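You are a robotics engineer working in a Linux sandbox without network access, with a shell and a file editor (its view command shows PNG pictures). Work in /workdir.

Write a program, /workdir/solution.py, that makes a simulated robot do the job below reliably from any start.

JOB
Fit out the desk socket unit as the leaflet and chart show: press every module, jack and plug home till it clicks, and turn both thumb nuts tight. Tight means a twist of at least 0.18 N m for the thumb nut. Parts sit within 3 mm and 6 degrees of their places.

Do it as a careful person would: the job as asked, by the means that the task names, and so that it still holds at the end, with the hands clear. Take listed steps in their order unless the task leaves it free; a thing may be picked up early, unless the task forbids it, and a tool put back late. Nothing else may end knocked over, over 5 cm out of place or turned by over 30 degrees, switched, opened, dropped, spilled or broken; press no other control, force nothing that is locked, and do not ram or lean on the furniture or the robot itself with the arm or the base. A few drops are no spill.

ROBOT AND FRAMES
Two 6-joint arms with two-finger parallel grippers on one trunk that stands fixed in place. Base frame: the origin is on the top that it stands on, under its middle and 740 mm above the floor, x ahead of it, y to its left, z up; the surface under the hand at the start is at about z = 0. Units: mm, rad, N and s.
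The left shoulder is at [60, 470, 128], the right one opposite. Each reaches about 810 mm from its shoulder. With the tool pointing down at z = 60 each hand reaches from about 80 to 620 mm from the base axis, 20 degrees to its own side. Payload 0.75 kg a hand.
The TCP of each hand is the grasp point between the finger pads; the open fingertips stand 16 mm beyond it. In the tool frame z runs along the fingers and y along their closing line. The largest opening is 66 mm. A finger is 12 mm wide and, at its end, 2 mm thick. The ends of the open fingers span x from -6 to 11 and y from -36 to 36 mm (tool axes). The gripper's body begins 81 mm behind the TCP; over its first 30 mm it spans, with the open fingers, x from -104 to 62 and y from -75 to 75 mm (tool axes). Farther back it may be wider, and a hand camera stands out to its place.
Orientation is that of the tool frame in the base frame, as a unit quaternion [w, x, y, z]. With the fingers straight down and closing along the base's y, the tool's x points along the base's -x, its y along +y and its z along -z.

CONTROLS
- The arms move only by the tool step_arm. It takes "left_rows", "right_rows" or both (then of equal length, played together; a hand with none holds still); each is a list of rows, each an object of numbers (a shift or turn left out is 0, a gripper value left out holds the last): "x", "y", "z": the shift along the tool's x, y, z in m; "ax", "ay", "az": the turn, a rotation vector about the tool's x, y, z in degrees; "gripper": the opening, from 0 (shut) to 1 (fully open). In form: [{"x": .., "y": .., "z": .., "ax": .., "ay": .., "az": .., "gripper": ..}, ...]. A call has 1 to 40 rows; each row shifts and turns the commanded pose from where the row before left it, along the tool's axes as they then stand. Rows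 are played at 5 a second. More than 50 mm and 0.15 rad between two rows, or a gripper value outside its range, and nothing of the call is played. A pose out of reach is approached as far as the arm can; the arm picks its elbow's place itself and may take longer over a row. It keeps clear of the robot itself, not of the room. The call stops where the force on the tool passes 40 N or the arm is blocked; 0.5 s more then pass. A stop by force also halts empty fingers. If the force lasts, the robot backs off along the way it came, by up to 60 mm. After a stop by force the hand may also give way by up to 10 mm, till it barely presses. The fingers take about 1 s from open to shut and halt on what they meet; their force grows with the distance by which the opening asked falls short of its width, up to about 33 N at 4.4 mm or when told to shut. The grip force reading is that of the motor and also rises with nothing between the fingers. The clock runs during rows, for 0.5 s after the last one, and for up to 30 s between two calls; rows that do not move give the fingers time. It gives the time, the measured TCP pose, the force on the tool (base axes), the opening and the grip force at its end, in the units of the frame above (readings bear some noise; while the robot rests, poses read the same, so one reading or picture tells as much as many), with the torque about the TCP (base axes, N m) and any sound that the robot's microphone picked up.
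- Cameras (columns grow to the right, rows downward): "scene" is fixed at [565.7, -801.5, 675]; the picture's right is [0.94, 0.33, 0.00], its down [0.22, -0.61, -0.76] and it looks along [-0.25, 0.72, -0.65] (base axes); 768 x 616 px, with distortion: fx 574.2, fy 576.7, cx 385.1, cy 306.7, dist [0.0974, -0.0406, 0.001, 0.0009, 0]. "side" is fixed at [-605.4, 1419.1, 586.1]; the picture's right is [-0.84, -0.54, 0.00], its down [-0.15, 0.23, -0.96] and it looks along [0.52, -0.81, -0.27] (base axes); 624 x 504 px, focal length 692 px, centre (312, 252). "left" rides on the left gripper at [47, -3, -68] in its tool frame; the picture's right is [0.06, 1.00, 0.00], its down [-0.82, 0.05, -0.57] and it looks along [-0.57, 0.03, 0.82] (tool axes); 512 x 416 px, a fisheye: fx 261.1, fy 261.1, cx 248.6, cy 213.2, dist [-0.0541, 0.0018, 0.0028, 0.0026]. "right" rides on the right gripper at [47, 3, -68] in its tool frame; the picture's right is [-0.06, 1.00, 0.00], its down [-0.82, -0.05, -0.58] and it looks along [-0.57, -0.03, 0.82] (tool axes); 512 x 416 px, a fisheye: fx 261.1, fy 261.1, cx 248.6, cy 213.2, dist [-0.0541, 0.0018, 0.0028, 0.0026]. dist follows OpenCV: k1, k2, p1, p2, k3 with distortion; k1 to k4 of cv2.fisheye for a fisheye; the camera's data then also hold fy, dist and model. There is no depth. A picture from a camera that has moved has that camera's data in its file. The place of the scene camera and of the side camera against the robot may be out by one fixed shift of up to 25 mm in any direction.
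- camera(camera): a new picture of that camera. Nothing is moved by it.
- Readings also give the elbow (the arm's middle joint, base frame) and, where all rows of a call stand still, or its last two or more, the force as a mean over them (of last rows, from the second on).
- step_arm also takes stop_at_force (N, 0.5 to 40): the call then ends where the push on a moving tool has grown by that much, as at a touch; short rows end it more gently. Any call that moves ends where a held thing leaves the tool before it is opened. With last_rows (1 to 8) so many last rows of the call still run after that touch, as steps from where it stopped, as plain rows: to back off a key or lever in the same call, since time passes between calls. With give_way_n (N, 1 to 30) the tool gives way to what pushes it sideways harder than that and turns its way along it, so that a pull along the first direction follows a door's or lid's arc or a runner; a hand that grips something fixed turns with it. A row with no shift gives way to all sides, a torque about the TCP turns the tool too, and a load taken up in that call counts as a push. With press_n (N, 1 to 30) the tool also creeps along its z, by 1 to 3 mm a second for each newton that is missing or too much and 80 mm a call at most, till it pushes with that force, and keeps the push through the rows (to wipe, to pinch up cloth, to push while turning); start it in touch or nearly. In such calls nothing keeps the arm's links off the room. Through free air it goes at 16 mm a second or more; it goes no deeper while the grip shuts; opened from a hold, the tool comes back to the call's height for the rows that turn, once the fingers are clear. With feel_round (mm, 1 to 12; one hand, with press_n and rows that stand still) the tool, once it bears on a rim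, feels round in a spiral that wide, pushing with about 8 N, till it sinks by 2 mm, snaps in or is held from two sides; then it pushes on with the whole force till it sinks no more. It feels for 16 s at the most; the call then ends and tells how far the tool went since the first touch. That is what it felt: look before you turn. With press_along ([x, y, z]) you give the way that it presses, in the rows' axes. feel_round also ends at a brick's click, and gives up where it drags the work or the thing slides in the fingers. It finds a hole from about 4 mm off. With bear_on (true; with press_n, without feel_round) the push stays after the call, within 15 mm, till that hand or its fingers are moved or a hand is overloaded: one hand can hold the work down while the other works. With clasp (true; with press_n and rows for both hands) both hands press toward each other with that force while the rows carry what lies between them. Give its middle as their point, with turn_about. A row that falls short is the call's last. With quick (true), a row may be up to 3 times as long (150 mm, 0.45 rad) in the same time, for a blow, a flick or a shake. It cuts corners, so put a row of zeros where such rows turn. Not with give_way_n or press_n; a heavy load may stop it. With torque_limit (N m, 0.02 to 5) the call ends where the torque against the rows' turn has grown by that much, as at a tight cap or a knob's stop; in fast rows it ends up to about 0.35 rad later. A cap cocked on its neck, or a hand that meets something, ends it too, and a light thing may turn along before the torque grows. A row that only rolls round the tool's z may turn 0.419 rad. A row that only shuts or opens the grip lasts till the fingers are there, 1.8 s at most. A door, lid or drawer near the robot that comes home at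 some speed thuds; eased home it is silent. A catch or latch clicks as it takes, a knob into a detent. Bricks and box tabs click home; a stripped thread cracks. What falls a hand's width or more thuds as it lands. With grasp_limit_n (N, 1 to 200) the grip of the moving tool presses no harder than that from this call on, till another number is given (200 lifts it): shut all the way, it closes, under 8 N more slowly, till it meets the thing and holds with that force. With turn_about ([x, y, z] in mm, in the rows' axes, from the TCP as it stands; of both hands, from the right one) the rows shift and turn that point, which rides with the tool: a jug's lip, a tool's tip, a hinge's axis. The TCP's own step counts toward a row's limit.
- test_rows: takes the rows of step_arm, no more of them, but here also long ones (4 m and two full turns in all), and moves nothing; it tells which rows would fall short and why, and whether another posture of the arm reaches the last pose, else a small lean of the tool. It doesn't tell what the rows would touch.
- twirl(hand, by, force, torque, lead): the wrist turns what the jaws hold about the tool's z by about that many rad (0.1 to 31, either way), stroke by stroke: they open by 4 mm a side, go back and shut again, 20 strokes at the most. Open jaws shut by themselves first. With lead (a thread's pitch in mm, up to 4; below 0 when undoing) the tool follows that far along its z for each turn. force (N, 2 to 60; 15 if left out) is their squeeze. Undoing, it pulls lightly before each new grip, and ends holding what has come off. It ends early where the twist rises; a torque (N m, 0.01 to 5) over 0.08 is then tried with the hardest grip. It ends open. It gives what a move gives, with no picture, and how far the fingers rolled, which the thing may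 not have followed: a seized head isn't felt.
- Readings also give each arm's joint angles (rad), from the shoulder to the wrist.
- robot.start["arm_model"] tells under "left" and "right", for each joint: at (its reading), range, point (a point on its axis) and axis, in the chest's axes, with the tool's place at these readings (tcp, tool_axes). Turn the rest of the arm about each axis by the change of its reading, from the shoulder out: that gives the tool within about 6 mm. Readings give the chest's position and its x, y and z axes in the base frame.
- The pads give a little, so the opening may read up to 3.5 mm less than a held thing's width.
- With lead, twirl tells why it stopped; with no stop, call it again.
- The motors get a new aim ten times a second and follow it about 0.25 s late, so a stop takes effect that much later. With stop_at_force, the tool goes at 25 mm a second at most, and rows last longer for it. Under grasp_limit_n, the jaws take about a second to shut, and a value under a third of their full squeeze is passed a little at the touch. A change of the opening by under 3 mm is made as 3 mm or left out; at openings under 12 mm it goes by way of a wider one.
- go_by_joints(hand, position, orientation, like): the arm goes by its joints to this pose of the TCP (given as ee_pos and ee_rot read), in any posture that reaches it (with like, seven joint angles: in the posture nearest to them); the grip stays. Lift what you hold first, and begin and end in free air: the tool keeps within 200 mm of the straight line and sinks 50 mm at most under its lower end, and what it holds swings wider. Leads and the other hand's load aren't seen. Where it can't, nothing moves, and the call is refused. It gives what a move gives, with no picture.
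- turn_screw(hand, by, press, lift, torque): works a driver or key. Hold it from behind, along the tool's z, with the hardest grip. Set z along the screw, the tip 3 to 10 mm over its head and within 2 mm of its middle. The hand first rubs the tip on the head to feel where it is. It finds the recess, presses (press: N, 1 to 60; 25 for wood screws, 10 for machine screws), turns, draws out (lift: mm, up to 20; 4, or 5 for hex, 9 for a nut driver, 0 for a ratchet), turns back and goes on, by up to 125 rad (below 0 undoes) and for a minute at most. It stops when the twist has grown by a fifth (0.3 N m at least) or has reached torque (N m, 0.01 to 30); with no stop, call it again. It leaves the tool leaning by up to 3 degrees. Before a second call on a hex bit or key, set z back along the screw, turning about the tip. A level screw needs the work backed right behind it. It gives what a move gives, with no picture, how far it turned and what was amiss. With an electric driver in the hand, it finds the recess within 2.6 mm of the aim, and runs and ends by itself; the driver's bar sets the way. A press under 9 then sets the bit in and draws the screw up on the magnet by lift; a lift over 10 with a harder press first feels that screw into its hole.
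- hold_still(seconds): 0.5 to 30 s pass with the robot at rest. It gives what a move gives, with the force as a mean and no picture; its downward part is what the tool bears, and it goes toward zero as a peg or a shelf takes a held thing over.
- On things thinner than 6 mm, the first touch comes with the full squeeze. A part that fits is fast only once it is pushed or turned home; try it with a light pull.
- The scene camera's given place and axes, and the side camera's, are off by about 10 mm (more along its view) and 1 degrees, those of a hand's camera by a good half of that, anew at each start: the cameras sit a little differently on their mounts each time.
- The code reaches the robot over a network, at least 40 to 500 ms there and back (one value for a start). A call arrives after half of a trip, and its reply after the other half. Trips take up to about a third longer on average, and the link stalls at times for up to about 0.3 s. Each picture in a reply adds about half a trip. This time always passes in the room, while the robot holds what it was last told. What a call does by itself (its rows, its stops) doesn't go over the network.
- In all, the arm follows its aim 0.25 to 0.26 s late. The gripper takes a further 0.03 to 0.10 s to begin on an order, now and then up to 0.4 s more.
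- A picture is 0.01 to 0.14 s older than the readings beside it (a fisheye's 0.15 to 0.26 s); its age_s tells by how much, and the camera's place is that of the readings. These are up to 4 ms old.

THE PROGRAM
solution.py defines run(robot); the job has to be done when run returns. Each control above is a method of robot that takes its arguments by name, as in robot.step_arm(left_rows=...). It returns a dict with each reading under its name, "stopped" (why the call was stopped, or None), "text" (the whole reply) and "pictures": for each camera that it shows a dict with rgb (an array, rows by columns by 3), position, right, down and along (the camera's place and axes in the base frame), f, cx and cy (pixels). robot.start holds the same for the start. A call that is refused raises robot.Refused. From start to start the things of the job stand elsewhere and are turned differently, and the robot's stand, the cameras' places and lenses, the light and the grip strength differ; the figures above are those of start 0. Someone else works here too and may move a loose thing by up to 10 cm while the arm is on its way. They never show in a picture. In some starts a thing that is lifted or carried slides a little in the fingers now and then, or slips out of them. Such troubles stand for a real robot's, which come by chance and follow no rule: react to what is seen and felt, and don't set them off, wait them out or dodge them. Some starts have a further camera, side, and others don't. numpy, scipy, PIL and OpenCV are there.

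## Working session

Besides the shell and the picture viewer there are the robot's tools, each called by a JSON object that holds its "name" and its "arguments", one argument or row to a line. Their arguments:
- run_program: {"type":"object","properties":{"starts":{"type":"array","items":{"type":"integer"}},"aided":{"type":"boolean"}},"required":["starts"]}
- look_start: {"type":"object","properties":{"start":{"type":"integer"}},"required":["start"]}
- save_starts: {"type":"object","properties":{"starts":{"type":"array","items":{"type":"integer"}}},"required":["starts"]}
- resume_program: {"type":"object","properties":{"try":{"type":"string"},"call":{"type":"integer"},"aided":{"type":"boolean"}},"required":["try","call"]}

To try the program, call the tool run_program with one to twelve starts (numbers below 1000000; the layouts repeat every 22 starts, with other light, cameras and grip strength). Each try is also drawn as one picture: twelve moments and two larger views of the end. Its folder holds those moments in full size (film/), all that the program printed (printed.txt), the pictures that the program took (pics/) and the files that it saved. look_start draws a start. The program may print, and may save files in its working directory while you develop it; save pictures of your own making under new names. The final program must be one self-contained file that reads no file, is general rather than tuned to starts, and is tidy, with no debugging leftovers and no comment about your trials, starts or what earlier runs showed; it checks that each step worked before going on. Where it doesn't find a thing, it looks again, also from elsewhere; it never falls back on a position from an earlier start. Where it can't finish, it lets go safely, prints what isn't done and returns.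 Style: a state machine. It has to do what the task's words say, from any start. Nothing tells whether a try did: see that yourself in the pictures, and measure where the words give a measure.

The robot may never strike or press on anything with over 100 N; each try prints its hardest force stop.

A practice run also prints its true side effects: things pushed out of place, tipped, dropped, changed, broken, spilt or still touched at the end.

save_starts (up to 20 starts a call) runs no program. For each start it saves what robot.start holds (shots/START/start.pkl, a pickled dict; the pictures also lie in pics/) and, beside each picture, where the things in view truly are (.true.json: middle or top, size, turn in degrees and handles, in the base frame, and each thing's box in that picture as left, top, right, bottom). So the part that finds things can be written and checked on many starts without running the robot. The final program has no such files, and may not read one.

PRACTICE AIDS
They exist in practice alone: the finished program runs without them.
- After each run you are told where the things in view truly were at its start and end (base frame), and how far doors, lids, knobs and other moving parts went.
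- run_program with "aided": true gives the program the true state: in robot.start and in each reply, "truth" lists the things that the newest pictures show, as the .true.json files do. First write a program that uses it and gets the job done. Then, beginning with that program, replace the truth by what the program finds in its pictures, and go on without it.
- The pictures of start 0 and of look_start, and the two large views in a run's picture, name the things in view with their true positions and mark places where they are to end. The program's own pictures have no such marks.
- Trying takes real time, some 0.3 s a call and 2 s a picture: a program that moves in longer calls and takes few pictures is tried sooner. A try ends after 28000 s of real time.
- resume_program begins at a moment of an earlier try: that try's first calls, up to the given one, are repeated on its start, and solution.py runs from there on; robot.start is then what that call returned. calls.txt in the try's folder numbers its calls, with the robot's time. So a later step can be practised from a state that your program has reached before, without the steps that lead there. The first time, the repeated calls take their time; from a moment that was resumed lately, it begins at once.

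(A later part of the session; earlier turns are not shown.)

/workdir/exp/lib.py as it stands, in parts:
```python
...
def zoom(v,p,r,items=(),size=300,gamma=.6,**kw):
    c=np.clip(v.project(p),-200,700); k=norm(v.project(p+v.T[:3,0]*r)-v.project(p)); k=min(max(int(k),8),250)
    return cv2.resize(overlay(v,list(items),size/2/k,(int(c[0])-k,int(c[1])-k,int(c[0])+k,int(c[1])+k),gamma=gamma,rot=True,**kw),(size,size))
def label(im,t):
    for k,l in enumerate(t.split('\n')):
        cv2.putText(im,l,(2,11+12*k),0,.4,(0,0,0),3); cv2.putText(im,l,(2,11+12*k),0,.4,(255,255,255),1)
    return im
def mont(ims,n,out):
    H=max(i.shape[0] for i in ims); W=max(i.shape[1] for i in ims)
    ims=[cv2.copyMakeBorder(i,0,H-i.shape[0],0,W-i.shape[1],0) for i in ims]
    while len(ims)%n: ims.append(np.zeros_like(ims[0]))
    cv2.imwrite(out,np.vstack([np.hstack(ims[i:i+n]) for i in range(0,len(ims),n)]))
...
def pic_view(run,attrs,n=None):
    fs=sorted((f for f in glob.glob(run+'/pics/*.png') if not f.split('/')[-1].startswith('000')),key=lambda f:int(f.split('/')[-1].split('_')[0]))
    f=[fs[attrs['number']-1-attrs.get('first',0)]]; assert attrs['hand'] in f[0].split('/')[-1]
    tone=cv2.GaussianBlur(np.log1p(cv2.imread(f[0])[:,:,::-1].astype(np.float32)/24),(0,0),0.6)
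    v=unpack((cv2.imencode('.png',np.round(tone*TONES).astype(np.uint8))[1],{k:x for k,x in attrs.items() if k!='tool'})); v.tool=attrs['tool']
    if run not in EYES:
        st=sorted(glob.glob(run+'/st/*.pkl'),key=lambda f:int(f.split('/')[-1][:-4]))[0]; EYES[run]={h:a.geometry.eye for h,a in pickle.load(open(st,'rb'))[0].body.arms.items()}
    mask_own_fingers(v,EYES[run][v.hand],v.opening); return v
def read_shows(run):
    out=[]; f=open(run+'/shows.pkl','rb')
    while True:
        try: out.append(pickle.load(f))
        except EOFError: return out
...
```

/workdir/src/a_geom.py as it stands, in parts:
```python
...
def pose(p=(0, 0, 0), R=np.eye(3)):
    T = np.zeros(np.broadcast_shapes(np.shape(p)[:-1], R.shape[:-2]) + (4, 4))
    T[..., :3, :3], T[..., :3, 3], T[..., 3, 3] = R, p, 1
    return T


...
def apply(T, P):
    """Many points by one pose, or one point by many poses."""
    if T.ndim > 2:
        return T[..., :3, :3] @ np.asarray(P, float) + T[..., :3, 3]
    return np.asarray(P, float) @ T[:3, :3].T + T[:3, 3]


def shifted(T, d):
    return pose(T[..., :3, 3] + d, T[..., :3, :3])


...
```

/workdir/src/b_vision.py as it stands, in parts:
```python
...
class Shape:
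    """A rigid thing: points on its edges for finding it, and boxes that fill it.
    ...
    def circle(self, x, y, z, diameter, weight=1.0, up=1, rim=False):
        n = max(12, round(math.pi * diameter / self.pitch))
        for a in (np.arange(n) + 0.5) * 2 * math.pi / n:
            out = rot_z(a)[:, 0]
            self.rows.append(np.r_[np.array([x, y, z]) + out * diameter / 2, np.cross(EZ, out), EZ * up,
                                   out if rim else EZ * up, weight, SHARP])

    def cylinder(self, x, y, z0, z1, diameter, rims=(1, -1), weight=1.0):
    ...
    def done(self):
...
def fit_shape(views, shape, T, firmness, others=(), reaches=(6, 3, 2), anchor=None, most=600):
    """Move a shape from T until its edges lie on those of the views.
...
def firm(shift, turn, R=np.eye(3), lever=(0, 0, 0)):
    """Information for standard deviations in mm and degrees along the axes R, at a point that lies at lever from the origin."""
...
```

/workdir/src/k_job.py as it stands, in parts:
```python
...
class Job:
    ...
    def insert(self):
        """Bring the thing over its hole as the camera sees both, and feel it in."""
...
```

View /workdir/v/a.png

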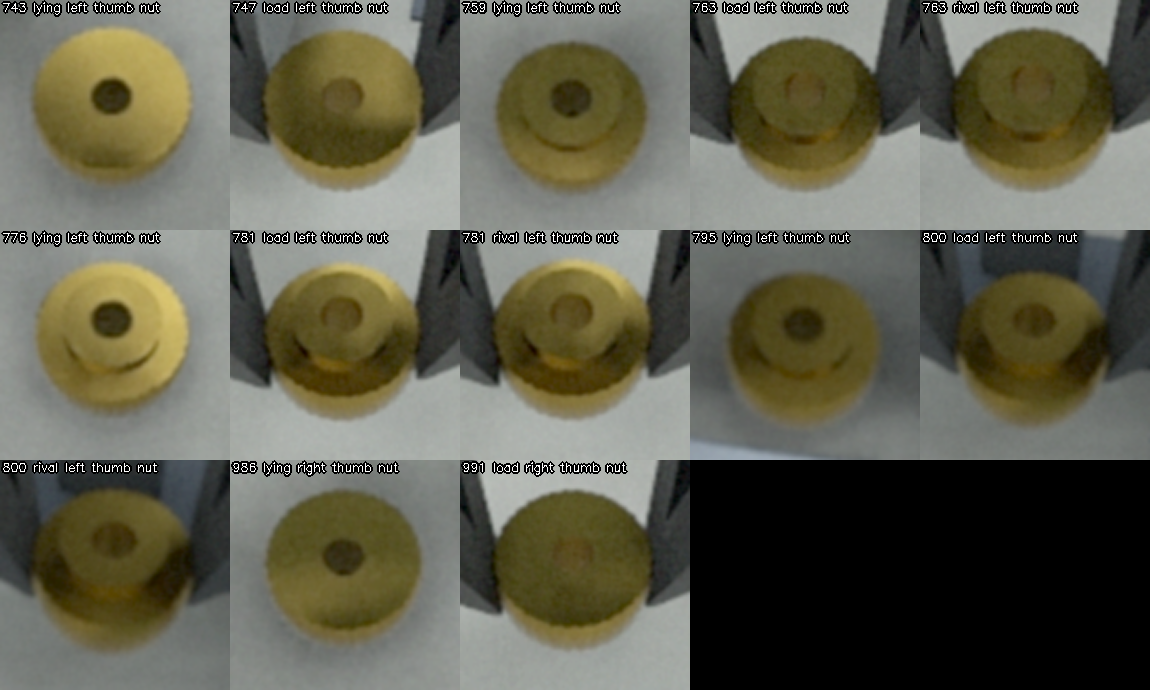

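```bash
cd /workdir; grep -n "def cylinder" -A16 src/b_vision.py; grep -n "def circle" -A8 src/b_vision.py; cat > exp/t_nut.py <<'E'
import sys; sys.path.insert(0,'/workdir/exp')
from lib import *
run='/workdir/runs/038_start82'
S=[s for s in read_shows(run) if 'nut' in s['name'] and s['tag'] in('lying','load')]
def mk(dc,hc,H=13.8):
    shape = Shape(1.5)
    shape.cylinder(0, 0, hc, H, 24.7); shape.cylinder(0,0,0,hc,dc)
    shape.circle(0, 0, H, 6.1, weight=2); shape.circle(0, 0, 0, 6.1, weight=2, up=-1)
    return shape.done()
V=[(pic_view(run,s['view']),s) for s in S if s['n'] in (756,759,773,776,792,795,763,781,800,803,804)]
for dc in (14,14.5,15,15.5,16):
    row=[]
    for hc in (3,3.5,4,4.5,5,5.5,6):
        sh=mk(dc,hc); sc=[]
        for v,s in V:
            T=s['T']@pose(EZ*13.8,OVERTURNED)
            sc.append(max(fit_shape([v],sh,shifted(T,d),firm((3,3,0.4) if s['tag']=='lying' else 2,0.7),(),(6,4,3,2),most=300).score for d in ((0,0,0),(1.5,0,0),(-1.5,0,0),(0,1.5,0),(0,-1.5,0))))
        row.append(np.mean(sc))
    print(dc,np.round(row,3))
E
python exp/t_nut.py
```

```text
144:    def cylinder(self, x, y, z0, z1, diameter, rims=(1, -1), weight=1.0):
145-        for up in rims:
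146-            self.circle(x, y, z1 if up > 0 else z0, diameter, weight, up, rim=True)
147-        step = 2 * math.pi / (24 if diameter > 10 else 12)
148-        for a in np.arange(0, 2 * math.pi - 1e-6, step):
149-            p = np.array([x, y, 0]) + rot_z(a)[:, 0] * diameter / 2
150-            self.edge(p + EZ * z0, p + EZ * z1, rot_z(a - step / 2)[:, 0], rot_z(a + step / 2)[:, 0], weight, CONTOUR)
151-        for a in (0.25, 0.6, 0.97, 1.32) if diameter > 10 else (0.785,):
152-            u, v = math.cos(a) * diameter / 2, math.sin(a) * diameter / 2
153-            self.solid((x - u, y - v, z0), (x + u, y + v, z1))
154-
155-    def done(self):
156-        rows = np.array(self.rows)
157-        self.points, self.tangents, self.n1, self.n2 = (rows[:, i:i + 3].copy() for i in (0, 3, 6, 9))
158-        self.weights, self.styles = rows[:, 12].copy(), rows[:, 13].astype(int)
159-        self.boxes, self.cores = np.array(self.boxes), np.array(self.cores)
160-        self.lo, self.hi = self.boxes[:, 0].min(0), self.boxes[:, 1].max(0)
137:    def circle(self, x, y, z, diameter, weight=1.0, up=1, rim=False):
138-        n = max(12, round(math.pi * diameter / self.pitch))
139-        for a in (np.arange(n) + 0.5) * 2 * math.pi / n:
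140-            out = rot_z(a)[:, 0]
141-            self.rows.append(np.r_[np.array([x, y, z]) + out * diameter / 2, np.cross(EZ, out), EZ * up,
142-                                   out if rim else EZ * up, weight, SHARP])
143-
144-    def cylinder(self, x, y, z0, z1, diameter, rims=(1, -1), weight=1.0):
145-        for up in rims:
14 [0.45 0.46 0.47 0.46 0.44 0.42 0.41]
14.5 [0.45 0.45 0.45 0.45 0.44 0.42 0.4 ]
15 [0.47 0.47 0.47 0.47 0.47 0.43 0.42]
15.5 [0.48 0.5  0.52 0.52 0.51 0.47 0.45]
16 [0.49 0.53 0.55 0.54 0.52 0.49 0.47]
```

```bash
cd /workdir; sed -i 's/for dc in (14,14.5,15,15.5,16):/for dc in (15.8,16.2,16.6,17):/; s/for hc in (3,3.5,4,4.5,5,5.5,6):/for hc in (3.3,3.6,3.9,4.2,4.5):/' exp/t_nut.py; cat >> exp/t_nut.py <<'E'
sh=mk(16,4); ims=[]
for v,s in V[:11]:
    T=s['T']@pose(EZ*13.8,OVERTURNED)
    f=max((fit_shape([v],sh,shifted(T,d),firm((3,3,0.4) if s['tag']=='lying' else 2,0.7),(),(6,4,3,2),most=300) for d in ((0,0,0),(1.5,0,0),(-1.5,0,0),(0,1.5,0),(0,-1.5,0))),key=lambda f:f.score)
    ims.append(label(zoom(v,apply(f.T,sh.middle),20,[(sh,f.T)],200),'%d %.2f'%(s['n'],f.score)))
mont(ims,6,'/workdir/v/a.png')
E
python exp/t_nut.py
```

```text
15.8 [0.51 0.52 0.54 0.55 0.54]
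16.2 [0.52 0.53 0.55 0.55 0.54]
16.6 [0.49 0.49 0.5  0.5  0.49]
17 [0.46 0.45 0.45 0.45 0.44]
```

View /workdir/v/a.png

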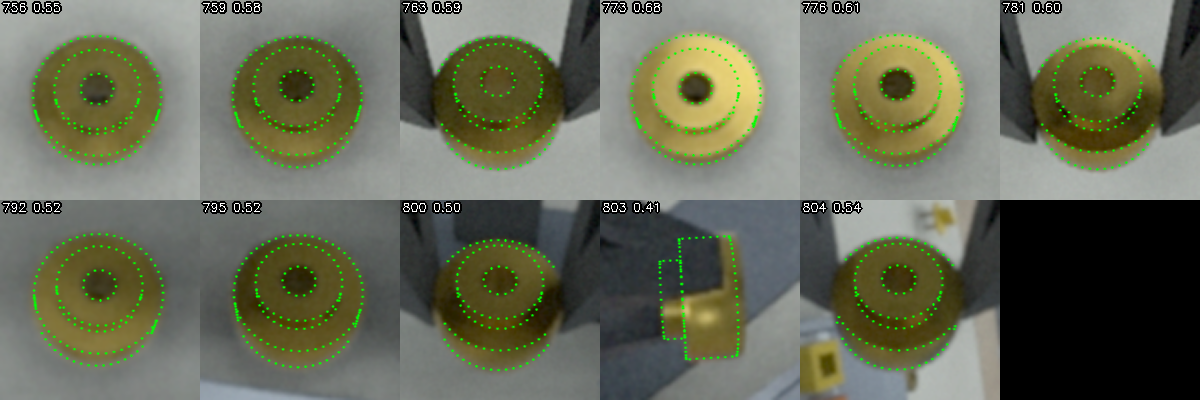

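```bash
cd /workdir && wc -l src/*.py && cat src/h_survey.py
```

```text
     6 src/0_head.py
   108 src/a_geom.py
   405 src/b_vision.py
   153 src/c_arm.py
   222 src/d_things.py
   108 src/e_parts.py
   210 src/e_rcontrol.py
   121 src/f_room.py
   144 src/g_move.py
   321 src/h_find.py
   245 src/h_survey.py
   232 src/i_plan.py
   653 src/k_job.py
  2928 total


# ---------------------------------------------------------------- getting to know the arms and the table

CALIBRATION_SIGHTS = ((-30, 150, 200), (-40, 60, 190), (-20, 170, 190), (-50, 0, 200), (-10, -40, 190), (-70, 120, 190))
SURVEY_POINTS = ((250, 40), (430, 40), (440, 250), (440, 470), (260, 470), (250, 260), (90, 290), (100, 100))
PAD = TIP - 4 * EZ
SLID = 4.0
# How a held thing may have slipped: a little, far, or askew between the pads. For each, the turns to try (degrees about
# the tool's axes), the shifts' reach, how many fits, how far they may twist, and by how much they have to be better.
SLIPS = ((np.outer(range(-24, 25, 6), EY), 7.5, 6, 0.7, 0.025), (np.outer(range(-120, 121, 6), EY), 15, 20, 0.7, 0.04),
         (np.array(list(itertools.product(range(-21, 22, 7), (-10, 0, 10), range(-21, 22, 7)))), 3, 12, 4, 0.05))


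def search_unit(view, T, reach):
    """Find the unit when it is up to reach (mm) from T. Its bays look alike, so a far search also tries one bay further."""
    def best(starts):
        return best_fit([view], UNIT, starts, firm(30, 6), reaches=(10, 7, 5, 3, 2), most=400)

    poses = turned(T, view.on_plane(view.centre, 30)[0], np.arange(-6, 7, 2))
    poses = [shifted(S, d + EZ * z) for d in level_shifts(reach + 15, 45) for z in ((-11, 0, 11) if reach > 20 else (0,)) for S in poses]
    fit = best(best_starts([view], UNIT, poses, level_shifts(min(reach, 24), 3), 5 + reach // 6, most=160, apart=8))
    return best([fit.T @ pose(EY * PITCH * k) for k in range(-2, 3)]) if reach > 30 else fit


def see_fingers(views, geometry):
    """The camera's pose against the fingers, from views with the same opening."""
    fingers, kept = finger_shape(views[0].opening), [(v.T, v.free) for v in views]
    for view in views:
        view.T, view.free = geometry.mount, view.unmasked
    fit = max((fit_shape(views, fingers, pose(shift), firm(4, 0.6), reaches=(9, 5, 3, 2), anchor=pose())
               for shift in ((0, 0, 0), (0, 0, 3), (0, 0, -3), (2, 0, 0), (-2, 0, 0), (0, 2, 0), (0, -2, 0))), key=lambda f: f.score)
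    for view, (T, free) in zip(views, kept):
        view.T, view.free = T, free
    return inv(fit.T) @ geometry.mount, fit.score


class Scout(Mover):
    """Learns the arms' errors from pictures of the unit, and finds out where things are."""

    def look(self, arm):
        view = super().look(arm)
        view.table, view.limbs = self.room.table_tints.get(arm.hand), self.limbs(self.other(arm)) + self.limbs(arm)[:1]
        return view

    def calibrate(self, arm, calibration, reach):
        """Look at the unit in several postures, and at the hand's own fingers."""
        room, side, views, good = self.room, SIDE[arm.hand], [], 0
        for x, y, distance in ((None, None, None),) + CALIBRATION_SIGHTS:
            goal = self.vantage(arm, apply(room.unit, (x, y * side, 30)), distance, views, 0.3)[0] if views else pose((270, 70 * side, 200), DOWN)
            if goal is None:
                continue
            self.travel(arm, goal, OPENING)
            views.append(self.look(arm))
            fit = search_unit(views[-1], room.unit, (reach, 24, 24, 12)[min(good, 3)])
            log("cal", arm.hand, "%.2f" % fit.score, difference(fit.T, room.unit)[:3])
            if fit.score > 0.5:
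                calibration.add(views[-1], fit)
                calibration.solve(3)
                room.unit, good = calibration.unit, good + 1
        if good < 4:
            raise Trouble("the unit is not to be seen")
        arm.geometry.eye, score = see_fingers(views[:3], arm.geometry)
        log("fingers %.2f" % score)
        calibration.solve()
        return views

    def survey(self):
        """Calibrate both arms and take pictures of the whole table."""
        room, views = self.room, []
        calibration = Calibration({hand: arm.geometry for hand, arm in self.arms.items()}, room.unit)
        for arm, reach in zip(self.arms.values(), (105, 45)):
            self.park(self.other(arm))
            views += self.calibrate(arm, calibration, reach)
            for x, y in SURVEY_POINTS:
                goal, _ = self.vantage(arm, np.array([x, y * SIDE[arm.hand], 0.0]), 235)
                if goal is not None:
                    self.travel(arm, goal, OPENING)
                    views.append(self.look(arm))
                    fit = fit_shape(views[-1:], UNIT, room.unit, firm(3, 0.7))
                    if fit.score > 0.5 and fit.seen > 60:
                        calibration.add(views[-1], fit)
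                        calibration.solve()
                        room.unit = calibration.unit
        return [self.registered(view) for view in views]

    def registered(self, view):
        """A wide view, set right by the calibration and by the unit in it."""
        geometry = self.arms[view.hand].geometry
        view.T, view.free = geometry.tool(view.q) @ geometry.eye, view.unmasked.copy()
        mask_own_fingers(view, geometry.eye, view.opening)
        for boxes, T, margin in view.limbs:
            for box in boxes:
                strike_out(view, apply(inv(view.T) @ T, surface(box + [[-margin], [margin]], 25)))
        fit = fit_shape([view], UNIT, self.room.unit, firm(1.5, 0.3), self.room.shapes()[1:])
        if fit.score > 0.5 and fit.seen > 60:
            view.T = self.room.unit @ inv(fit.T) @ view.T
        read_table(view, self.room)
        return view

    def glance(self, point, distance, taken, slant_cost=1.0):
        """A list with a picture of a point, unlike those taken, or an empty one if no hand gets there."""
        options = [(self.vantage(arm, point, distance, taken, slant_cost), arm) for arm in self.arms.values()]
        (goal, _), arm = min(options, key=lambda o: o[0][1] + norm(o[1].tool[:3, 3] - point) / 300)
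        if goal is None:
            return []
        self.park(self.other(arm))
        self.travel(arm, goal, OPENING)
        return [self.registered(self.look(arm))]

    def seek(self, things, around, views=()):
        """Look for things until they are sure: round a point, in the bays, then all over the table; closely where one may be."""
        room, views, neared = self.room, list(views), []
        bays = [apply(room.unit, (0, bay_y(k), 4)) for k in range(1, 8) if not any(t.home and t.seat[1] == bay_y(k) for t in room.things)]
        sights = [(bay, 175, 4.0) for bay in bays[::2]] + [(np.array([x, y * side, 0.0]), 200, 1.0) for x, y in SURVEY_POINTS for side in (1, -1)]
        if around is not None:
            around = around * (1, 1, 0)
            sights = [(around, 200, 1.0)] * 2 + sorted(sights, key=lambda sight: norm(sight[0] - around))
        while True:
            if len(views) > 1:
                find_things(views, things, room, False, bays)
            log("seek", len(views), [(t.name, round(t.merit, 2), None if t.pose is None else t.middle.round()) for t in things])
            things = [t for t in things if t.merit < SURE]
            fresh = [t for t in things if t.pose is not None and all(norm(t.middle - point) > 15 for point in neared)]
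            things = [t for t in things if t in fresh or t.merit < CREDIBLE]
            if fresh:
                neared.append(fresh[0].middle)
                for _ in range(2):
                    views += self.glance(neared[-1], 135, views[-1:], 0.7)
            elif things and sights:
                point, distance, slant_cost = sights.pop(0)
                views += self.glance(point, distance, views[-30:], slant_cost)
            else:
                return

    def seek_frame(self, frame):
        views = []
        for y in (200, 60, -60, -200):
            views += self.glance(apply(self.room.unit, (FRAME_X / 2, y, 25)), 230, views)
        find_frame(views, frame, self.room, (0, STAND_TOP, HOUSING_TOP, 50, STUD_TOP), 120, 20)

    def sight_frame(self, view, frame, T, end, reach, pitch=0):
        """Fit the frame to a close view of one of its ends, which is within a reach (mm) of T's; it may hang from it by a pitch (degrees)."""
        others, point = self.room.shapes([frame]), apply(T, end)
        poses = [pose(point, exp_rot(T[:3, 0] * rad(turn))) @ pose(-point) @ T for turn in range(-pitch, pitch + 1)]
        shifts = (level_shifts(reach, 1)[:, None] + np.outer(np.arange(-(reach // 2), reach // 2 + 1), 2 * EZ)).reshape(-1, 3)
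        fits = [fit_shape([view], frame.shape, S, firm((1.5, 1.5, 0.7), 0.6, lever=S[:3, :3] @ end), others)
                for S in [T] + best_starts([view], frame.shape, poses, shifts, 4, others, 150, 2)]
        fit = max(fits, key=lambda f: f.score - 0.02 * abs((apply(f.T, end) - point)[2]))
        log("  frame %.2f" % fit.score, apply(fit.T, end) - point, np.degrees(difference(fit.T, T)[3:]))
        show(view, "frame", frame, fit.T, end)
        return fit

    def sight_lying(self, view, thing, reach):
        """Set a thing's pose right by a close view. Returns how the arm misplaces things there, if the unit is near enough to tell."""
        others, local = self.room.shapes([thing]), apply(inv(self.room.unit), thing.middle)
        error = self.sight_place(view, local, []) if norm(UNIT.points - local, axis=1).min() < 45 else pose()
        starts = best_starts([view], thing.shape, turned(thing.pose, thing.middle, np.arange(-2, 3) * reach / 1.5), level_shifts(reach, 1.5), 2, others, 100, 2)
        known, fit = settle([view], thing, [thing.pose], others), settle([view], thing, starts or [thing.pose], others)
        fit = fit if fit.merit > known.merit + 0.03 else known
        log("  lying %.2f %.2f" % (fit.merit, fit.score), difference(fit.T, thing.pose) * (1, 1, 1, 57, 57, 57))
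        show(view, "lying", thing, fit.T)
        if fit.merit > LIKELY or fit.score > 0.6:
            thing.pose = fit.T
        elif shown(view, apply(thing.pose, thing.shape.inner), others).mean() > 0.4:
            thing.lose(thing.middle)
            raise Trouble("it is no longer there")
        return error

    def fit_load(self, views, arm, give, others):
        """The fit of a held thing near where it is known to sit, with some give (mm, degrees), and the best of all the ways
        in which it may have slid or turned between the fingers."""
        thing, R, pad, T = arm.load, arm.tool[:3, :3], apply(arm.tool, PAD), arm.tool @ arm.known_grasp
        shape = thing.shape

        def fitted(start, shift, turn):
            fit = fit_shape(views, shape, start, firm(shift, turn, R, pad - start[:3, 3]), others, (4, 3, 2), most=300)
            astray = box_distance(apply(inv(fit.T), pad + 2 * R[:, 2]) - shape.middle, (shape.hi - shape.lo) / 2)
            fit.merit = merit_of(views, thing, fit.T, others) - 0.03 * astray
            return fit

        near = best = fitted(T, *give)
        square = abs(arm.width + 0.5 - arm.held_width) < 1.2 and np.abs(arm.known_grasp[1, :3]).max() > 0.995
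        for turns, reach, count, twist, margin in SLIPS[:2] if square else SLIPS:
            poses, shifts = [pose(pad, exp_rot(R @ rad(turn))) @ pose(-pad) @ T for turn in turns], level_shifts(reach, 1.5)[:, (0, 2, 1)] @ R.T
            starts = [S for some in {(views[0],), tuple(views)} for S in best_starts(some, shape, poses, shifts, count, others, 100, 2)]
            rival = max((fitted(start, (1.3, give[0][1] + twist / 5, 1.3), (twist, 3, twist)) for start in starts), key=lambda fit: fit.merit)
            best = rival if rival.merit > best.merit + margin else best
            if best.score > 0.55:
                break
        log("  load %.2f %.2f" % (near.merit, near.score), (inv(arm.tool) @ near.T - arm.known_grasp)[:3, 3], np.degrees(R.T @ difference(near.T, T)[3:]), arm.width, *(() if best is near else ("best %.2f %.2f" % (best.merit, best.score), (inv(arm.tool) @ best.T - arm.known_grasp)[:3, 3], np.degrees(R.T @ difference(best.T, T)[3:]))))
        show(views[0], "load", thing, near.T)
        show(views[0], "rival", thing, best.T) if best is not near else None
        return near, best

    def sight_load(self, arm, view):
        """Set right how a held thing sits in the fingers, by the hand's own view. Returns False if it seems to have slid.

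        That view tells little along its own line, so it may only raise a doubt."""
        near, best = self.fit_load([view], arm, ((0.8, 0.35, 0.5), (0.7, 1, 0.7)), self.room.shapes())
        if near.score > 0.4 and crosswise(view, arm.load, near.T):
            arm.hold(arm.load, arm.known_grasp @ QUARTER_TURN, arm.held_width)
            return False
        arm.doubt = (best.merit - near.merit) * (arm.load.shape.apart(best.T, near.T) > SLID) + max(0.3 - near.score, 0)
        arm.grasp = inv(view.tool) @ near.T
        arm.seeming_grasp = inv(view.tool) @ (best if arm.doubt > arm.leeway else near).T
        return arm.doubt <= arm.leeway

    def sight_load_sidelong(self, arm, view):
        """Learn anew how a held thing sits in the fingers, by a view from the other hand."""
        _, best = self.fit_load(view, arm, ((1.5, 0.8, 1.5), (0.7, 2, 0.7)), [(solid_shape(gripper_boxes(arm.width)), arm.tool)])
        if best.score > 0.35 and arm.load.shape.apart(best.T, arm.tool @ arm.known_grasp) > 0.7 * SLID:
            grasp = inv(arm.tool) @ best.T
            arm.hold(arm.load, shifted(grasp, EY * apply(arm.known_grasp @ inv(grasp), PAD)[1]), arm.held_width)
        self.sight_load(arm, self.look(arm))
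        arm.leeway = max(arm.leeway, arm.doubt + 0.03)

    def sight_place(self, view, point, others, host=None):
        """Set a close view right by what is fitted round a point of the unit. Returns how the arm misplaces that point's surroundings."""
        room = self.room
        origin = room.unit @ pose(point)
        fitted = [t for t in room.placed() if t.home]
        loose = [(t.shape, t.pose) for t in room.placed(fitted)] + others
        near = joined([(UNIT, inv(origin) @ room.unit)] + [(t.shape, inv(origin) @ t.pose) for t in fitted], 85)
        starts = [origin] + best_starts([view], near, [origin], level_shifts(4, 1), 1, loose, 200)
        fit = best_fit([view], near, starts, firm((1.5, 1.5, 0.7), 0.25), loose, reaches=(5, 3, 2), anchor=origin)
        error = fit.T @ inv(origin) if fit.score > 0.3 else pose()
        log("  place %.2f %d" % (fit.score, fit.seen), (fit.T - origin)[:3, 3])
        if host:
            around = [(t.shape, error @ t.pose) for t in fitted if t is not host] + loose
            fit = fit_shape([view], host.shape, error @ host.pose, firm((0.5, 0.5, 0.3), (0.2, 0.2, 0.7)), around, (3, 2))
            error = fit.T @ inv(host.pose) if fit.score > 0.4 else error
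            log("  host %.2f %d" % (fit.score, fit.seen), apply(error, origin[:3, 3]) - origin[:3, 3])
        view.T = inv(error) @ view.T
        return error

    def sight_seated(self, view, thing):
        """Set right the pose of a thing that is in its seat or over it. Returns the fit's merit and the arm's error there."""
        error = self.sight_place(view, thing.seat + EZ * thing.kind.depth, [], thing.host)
        seat, others = self.room.seat_near(thing, thing.pose), self.room.shapes([thing])
        fit = fit_in_hole([view], thing, seat, np.r_[(thing.pose - seat)[2, 3], thing.heights], others)
        thing.pose = fit.T
        log("  seated %.2f %.2f" % (fit.merit, fit.score), difference(fit.T, seat) * (1, 1, 1, 57, 57, 57))
        show(view, "seated", thing, fit.T)
        return fit.merit, error
```

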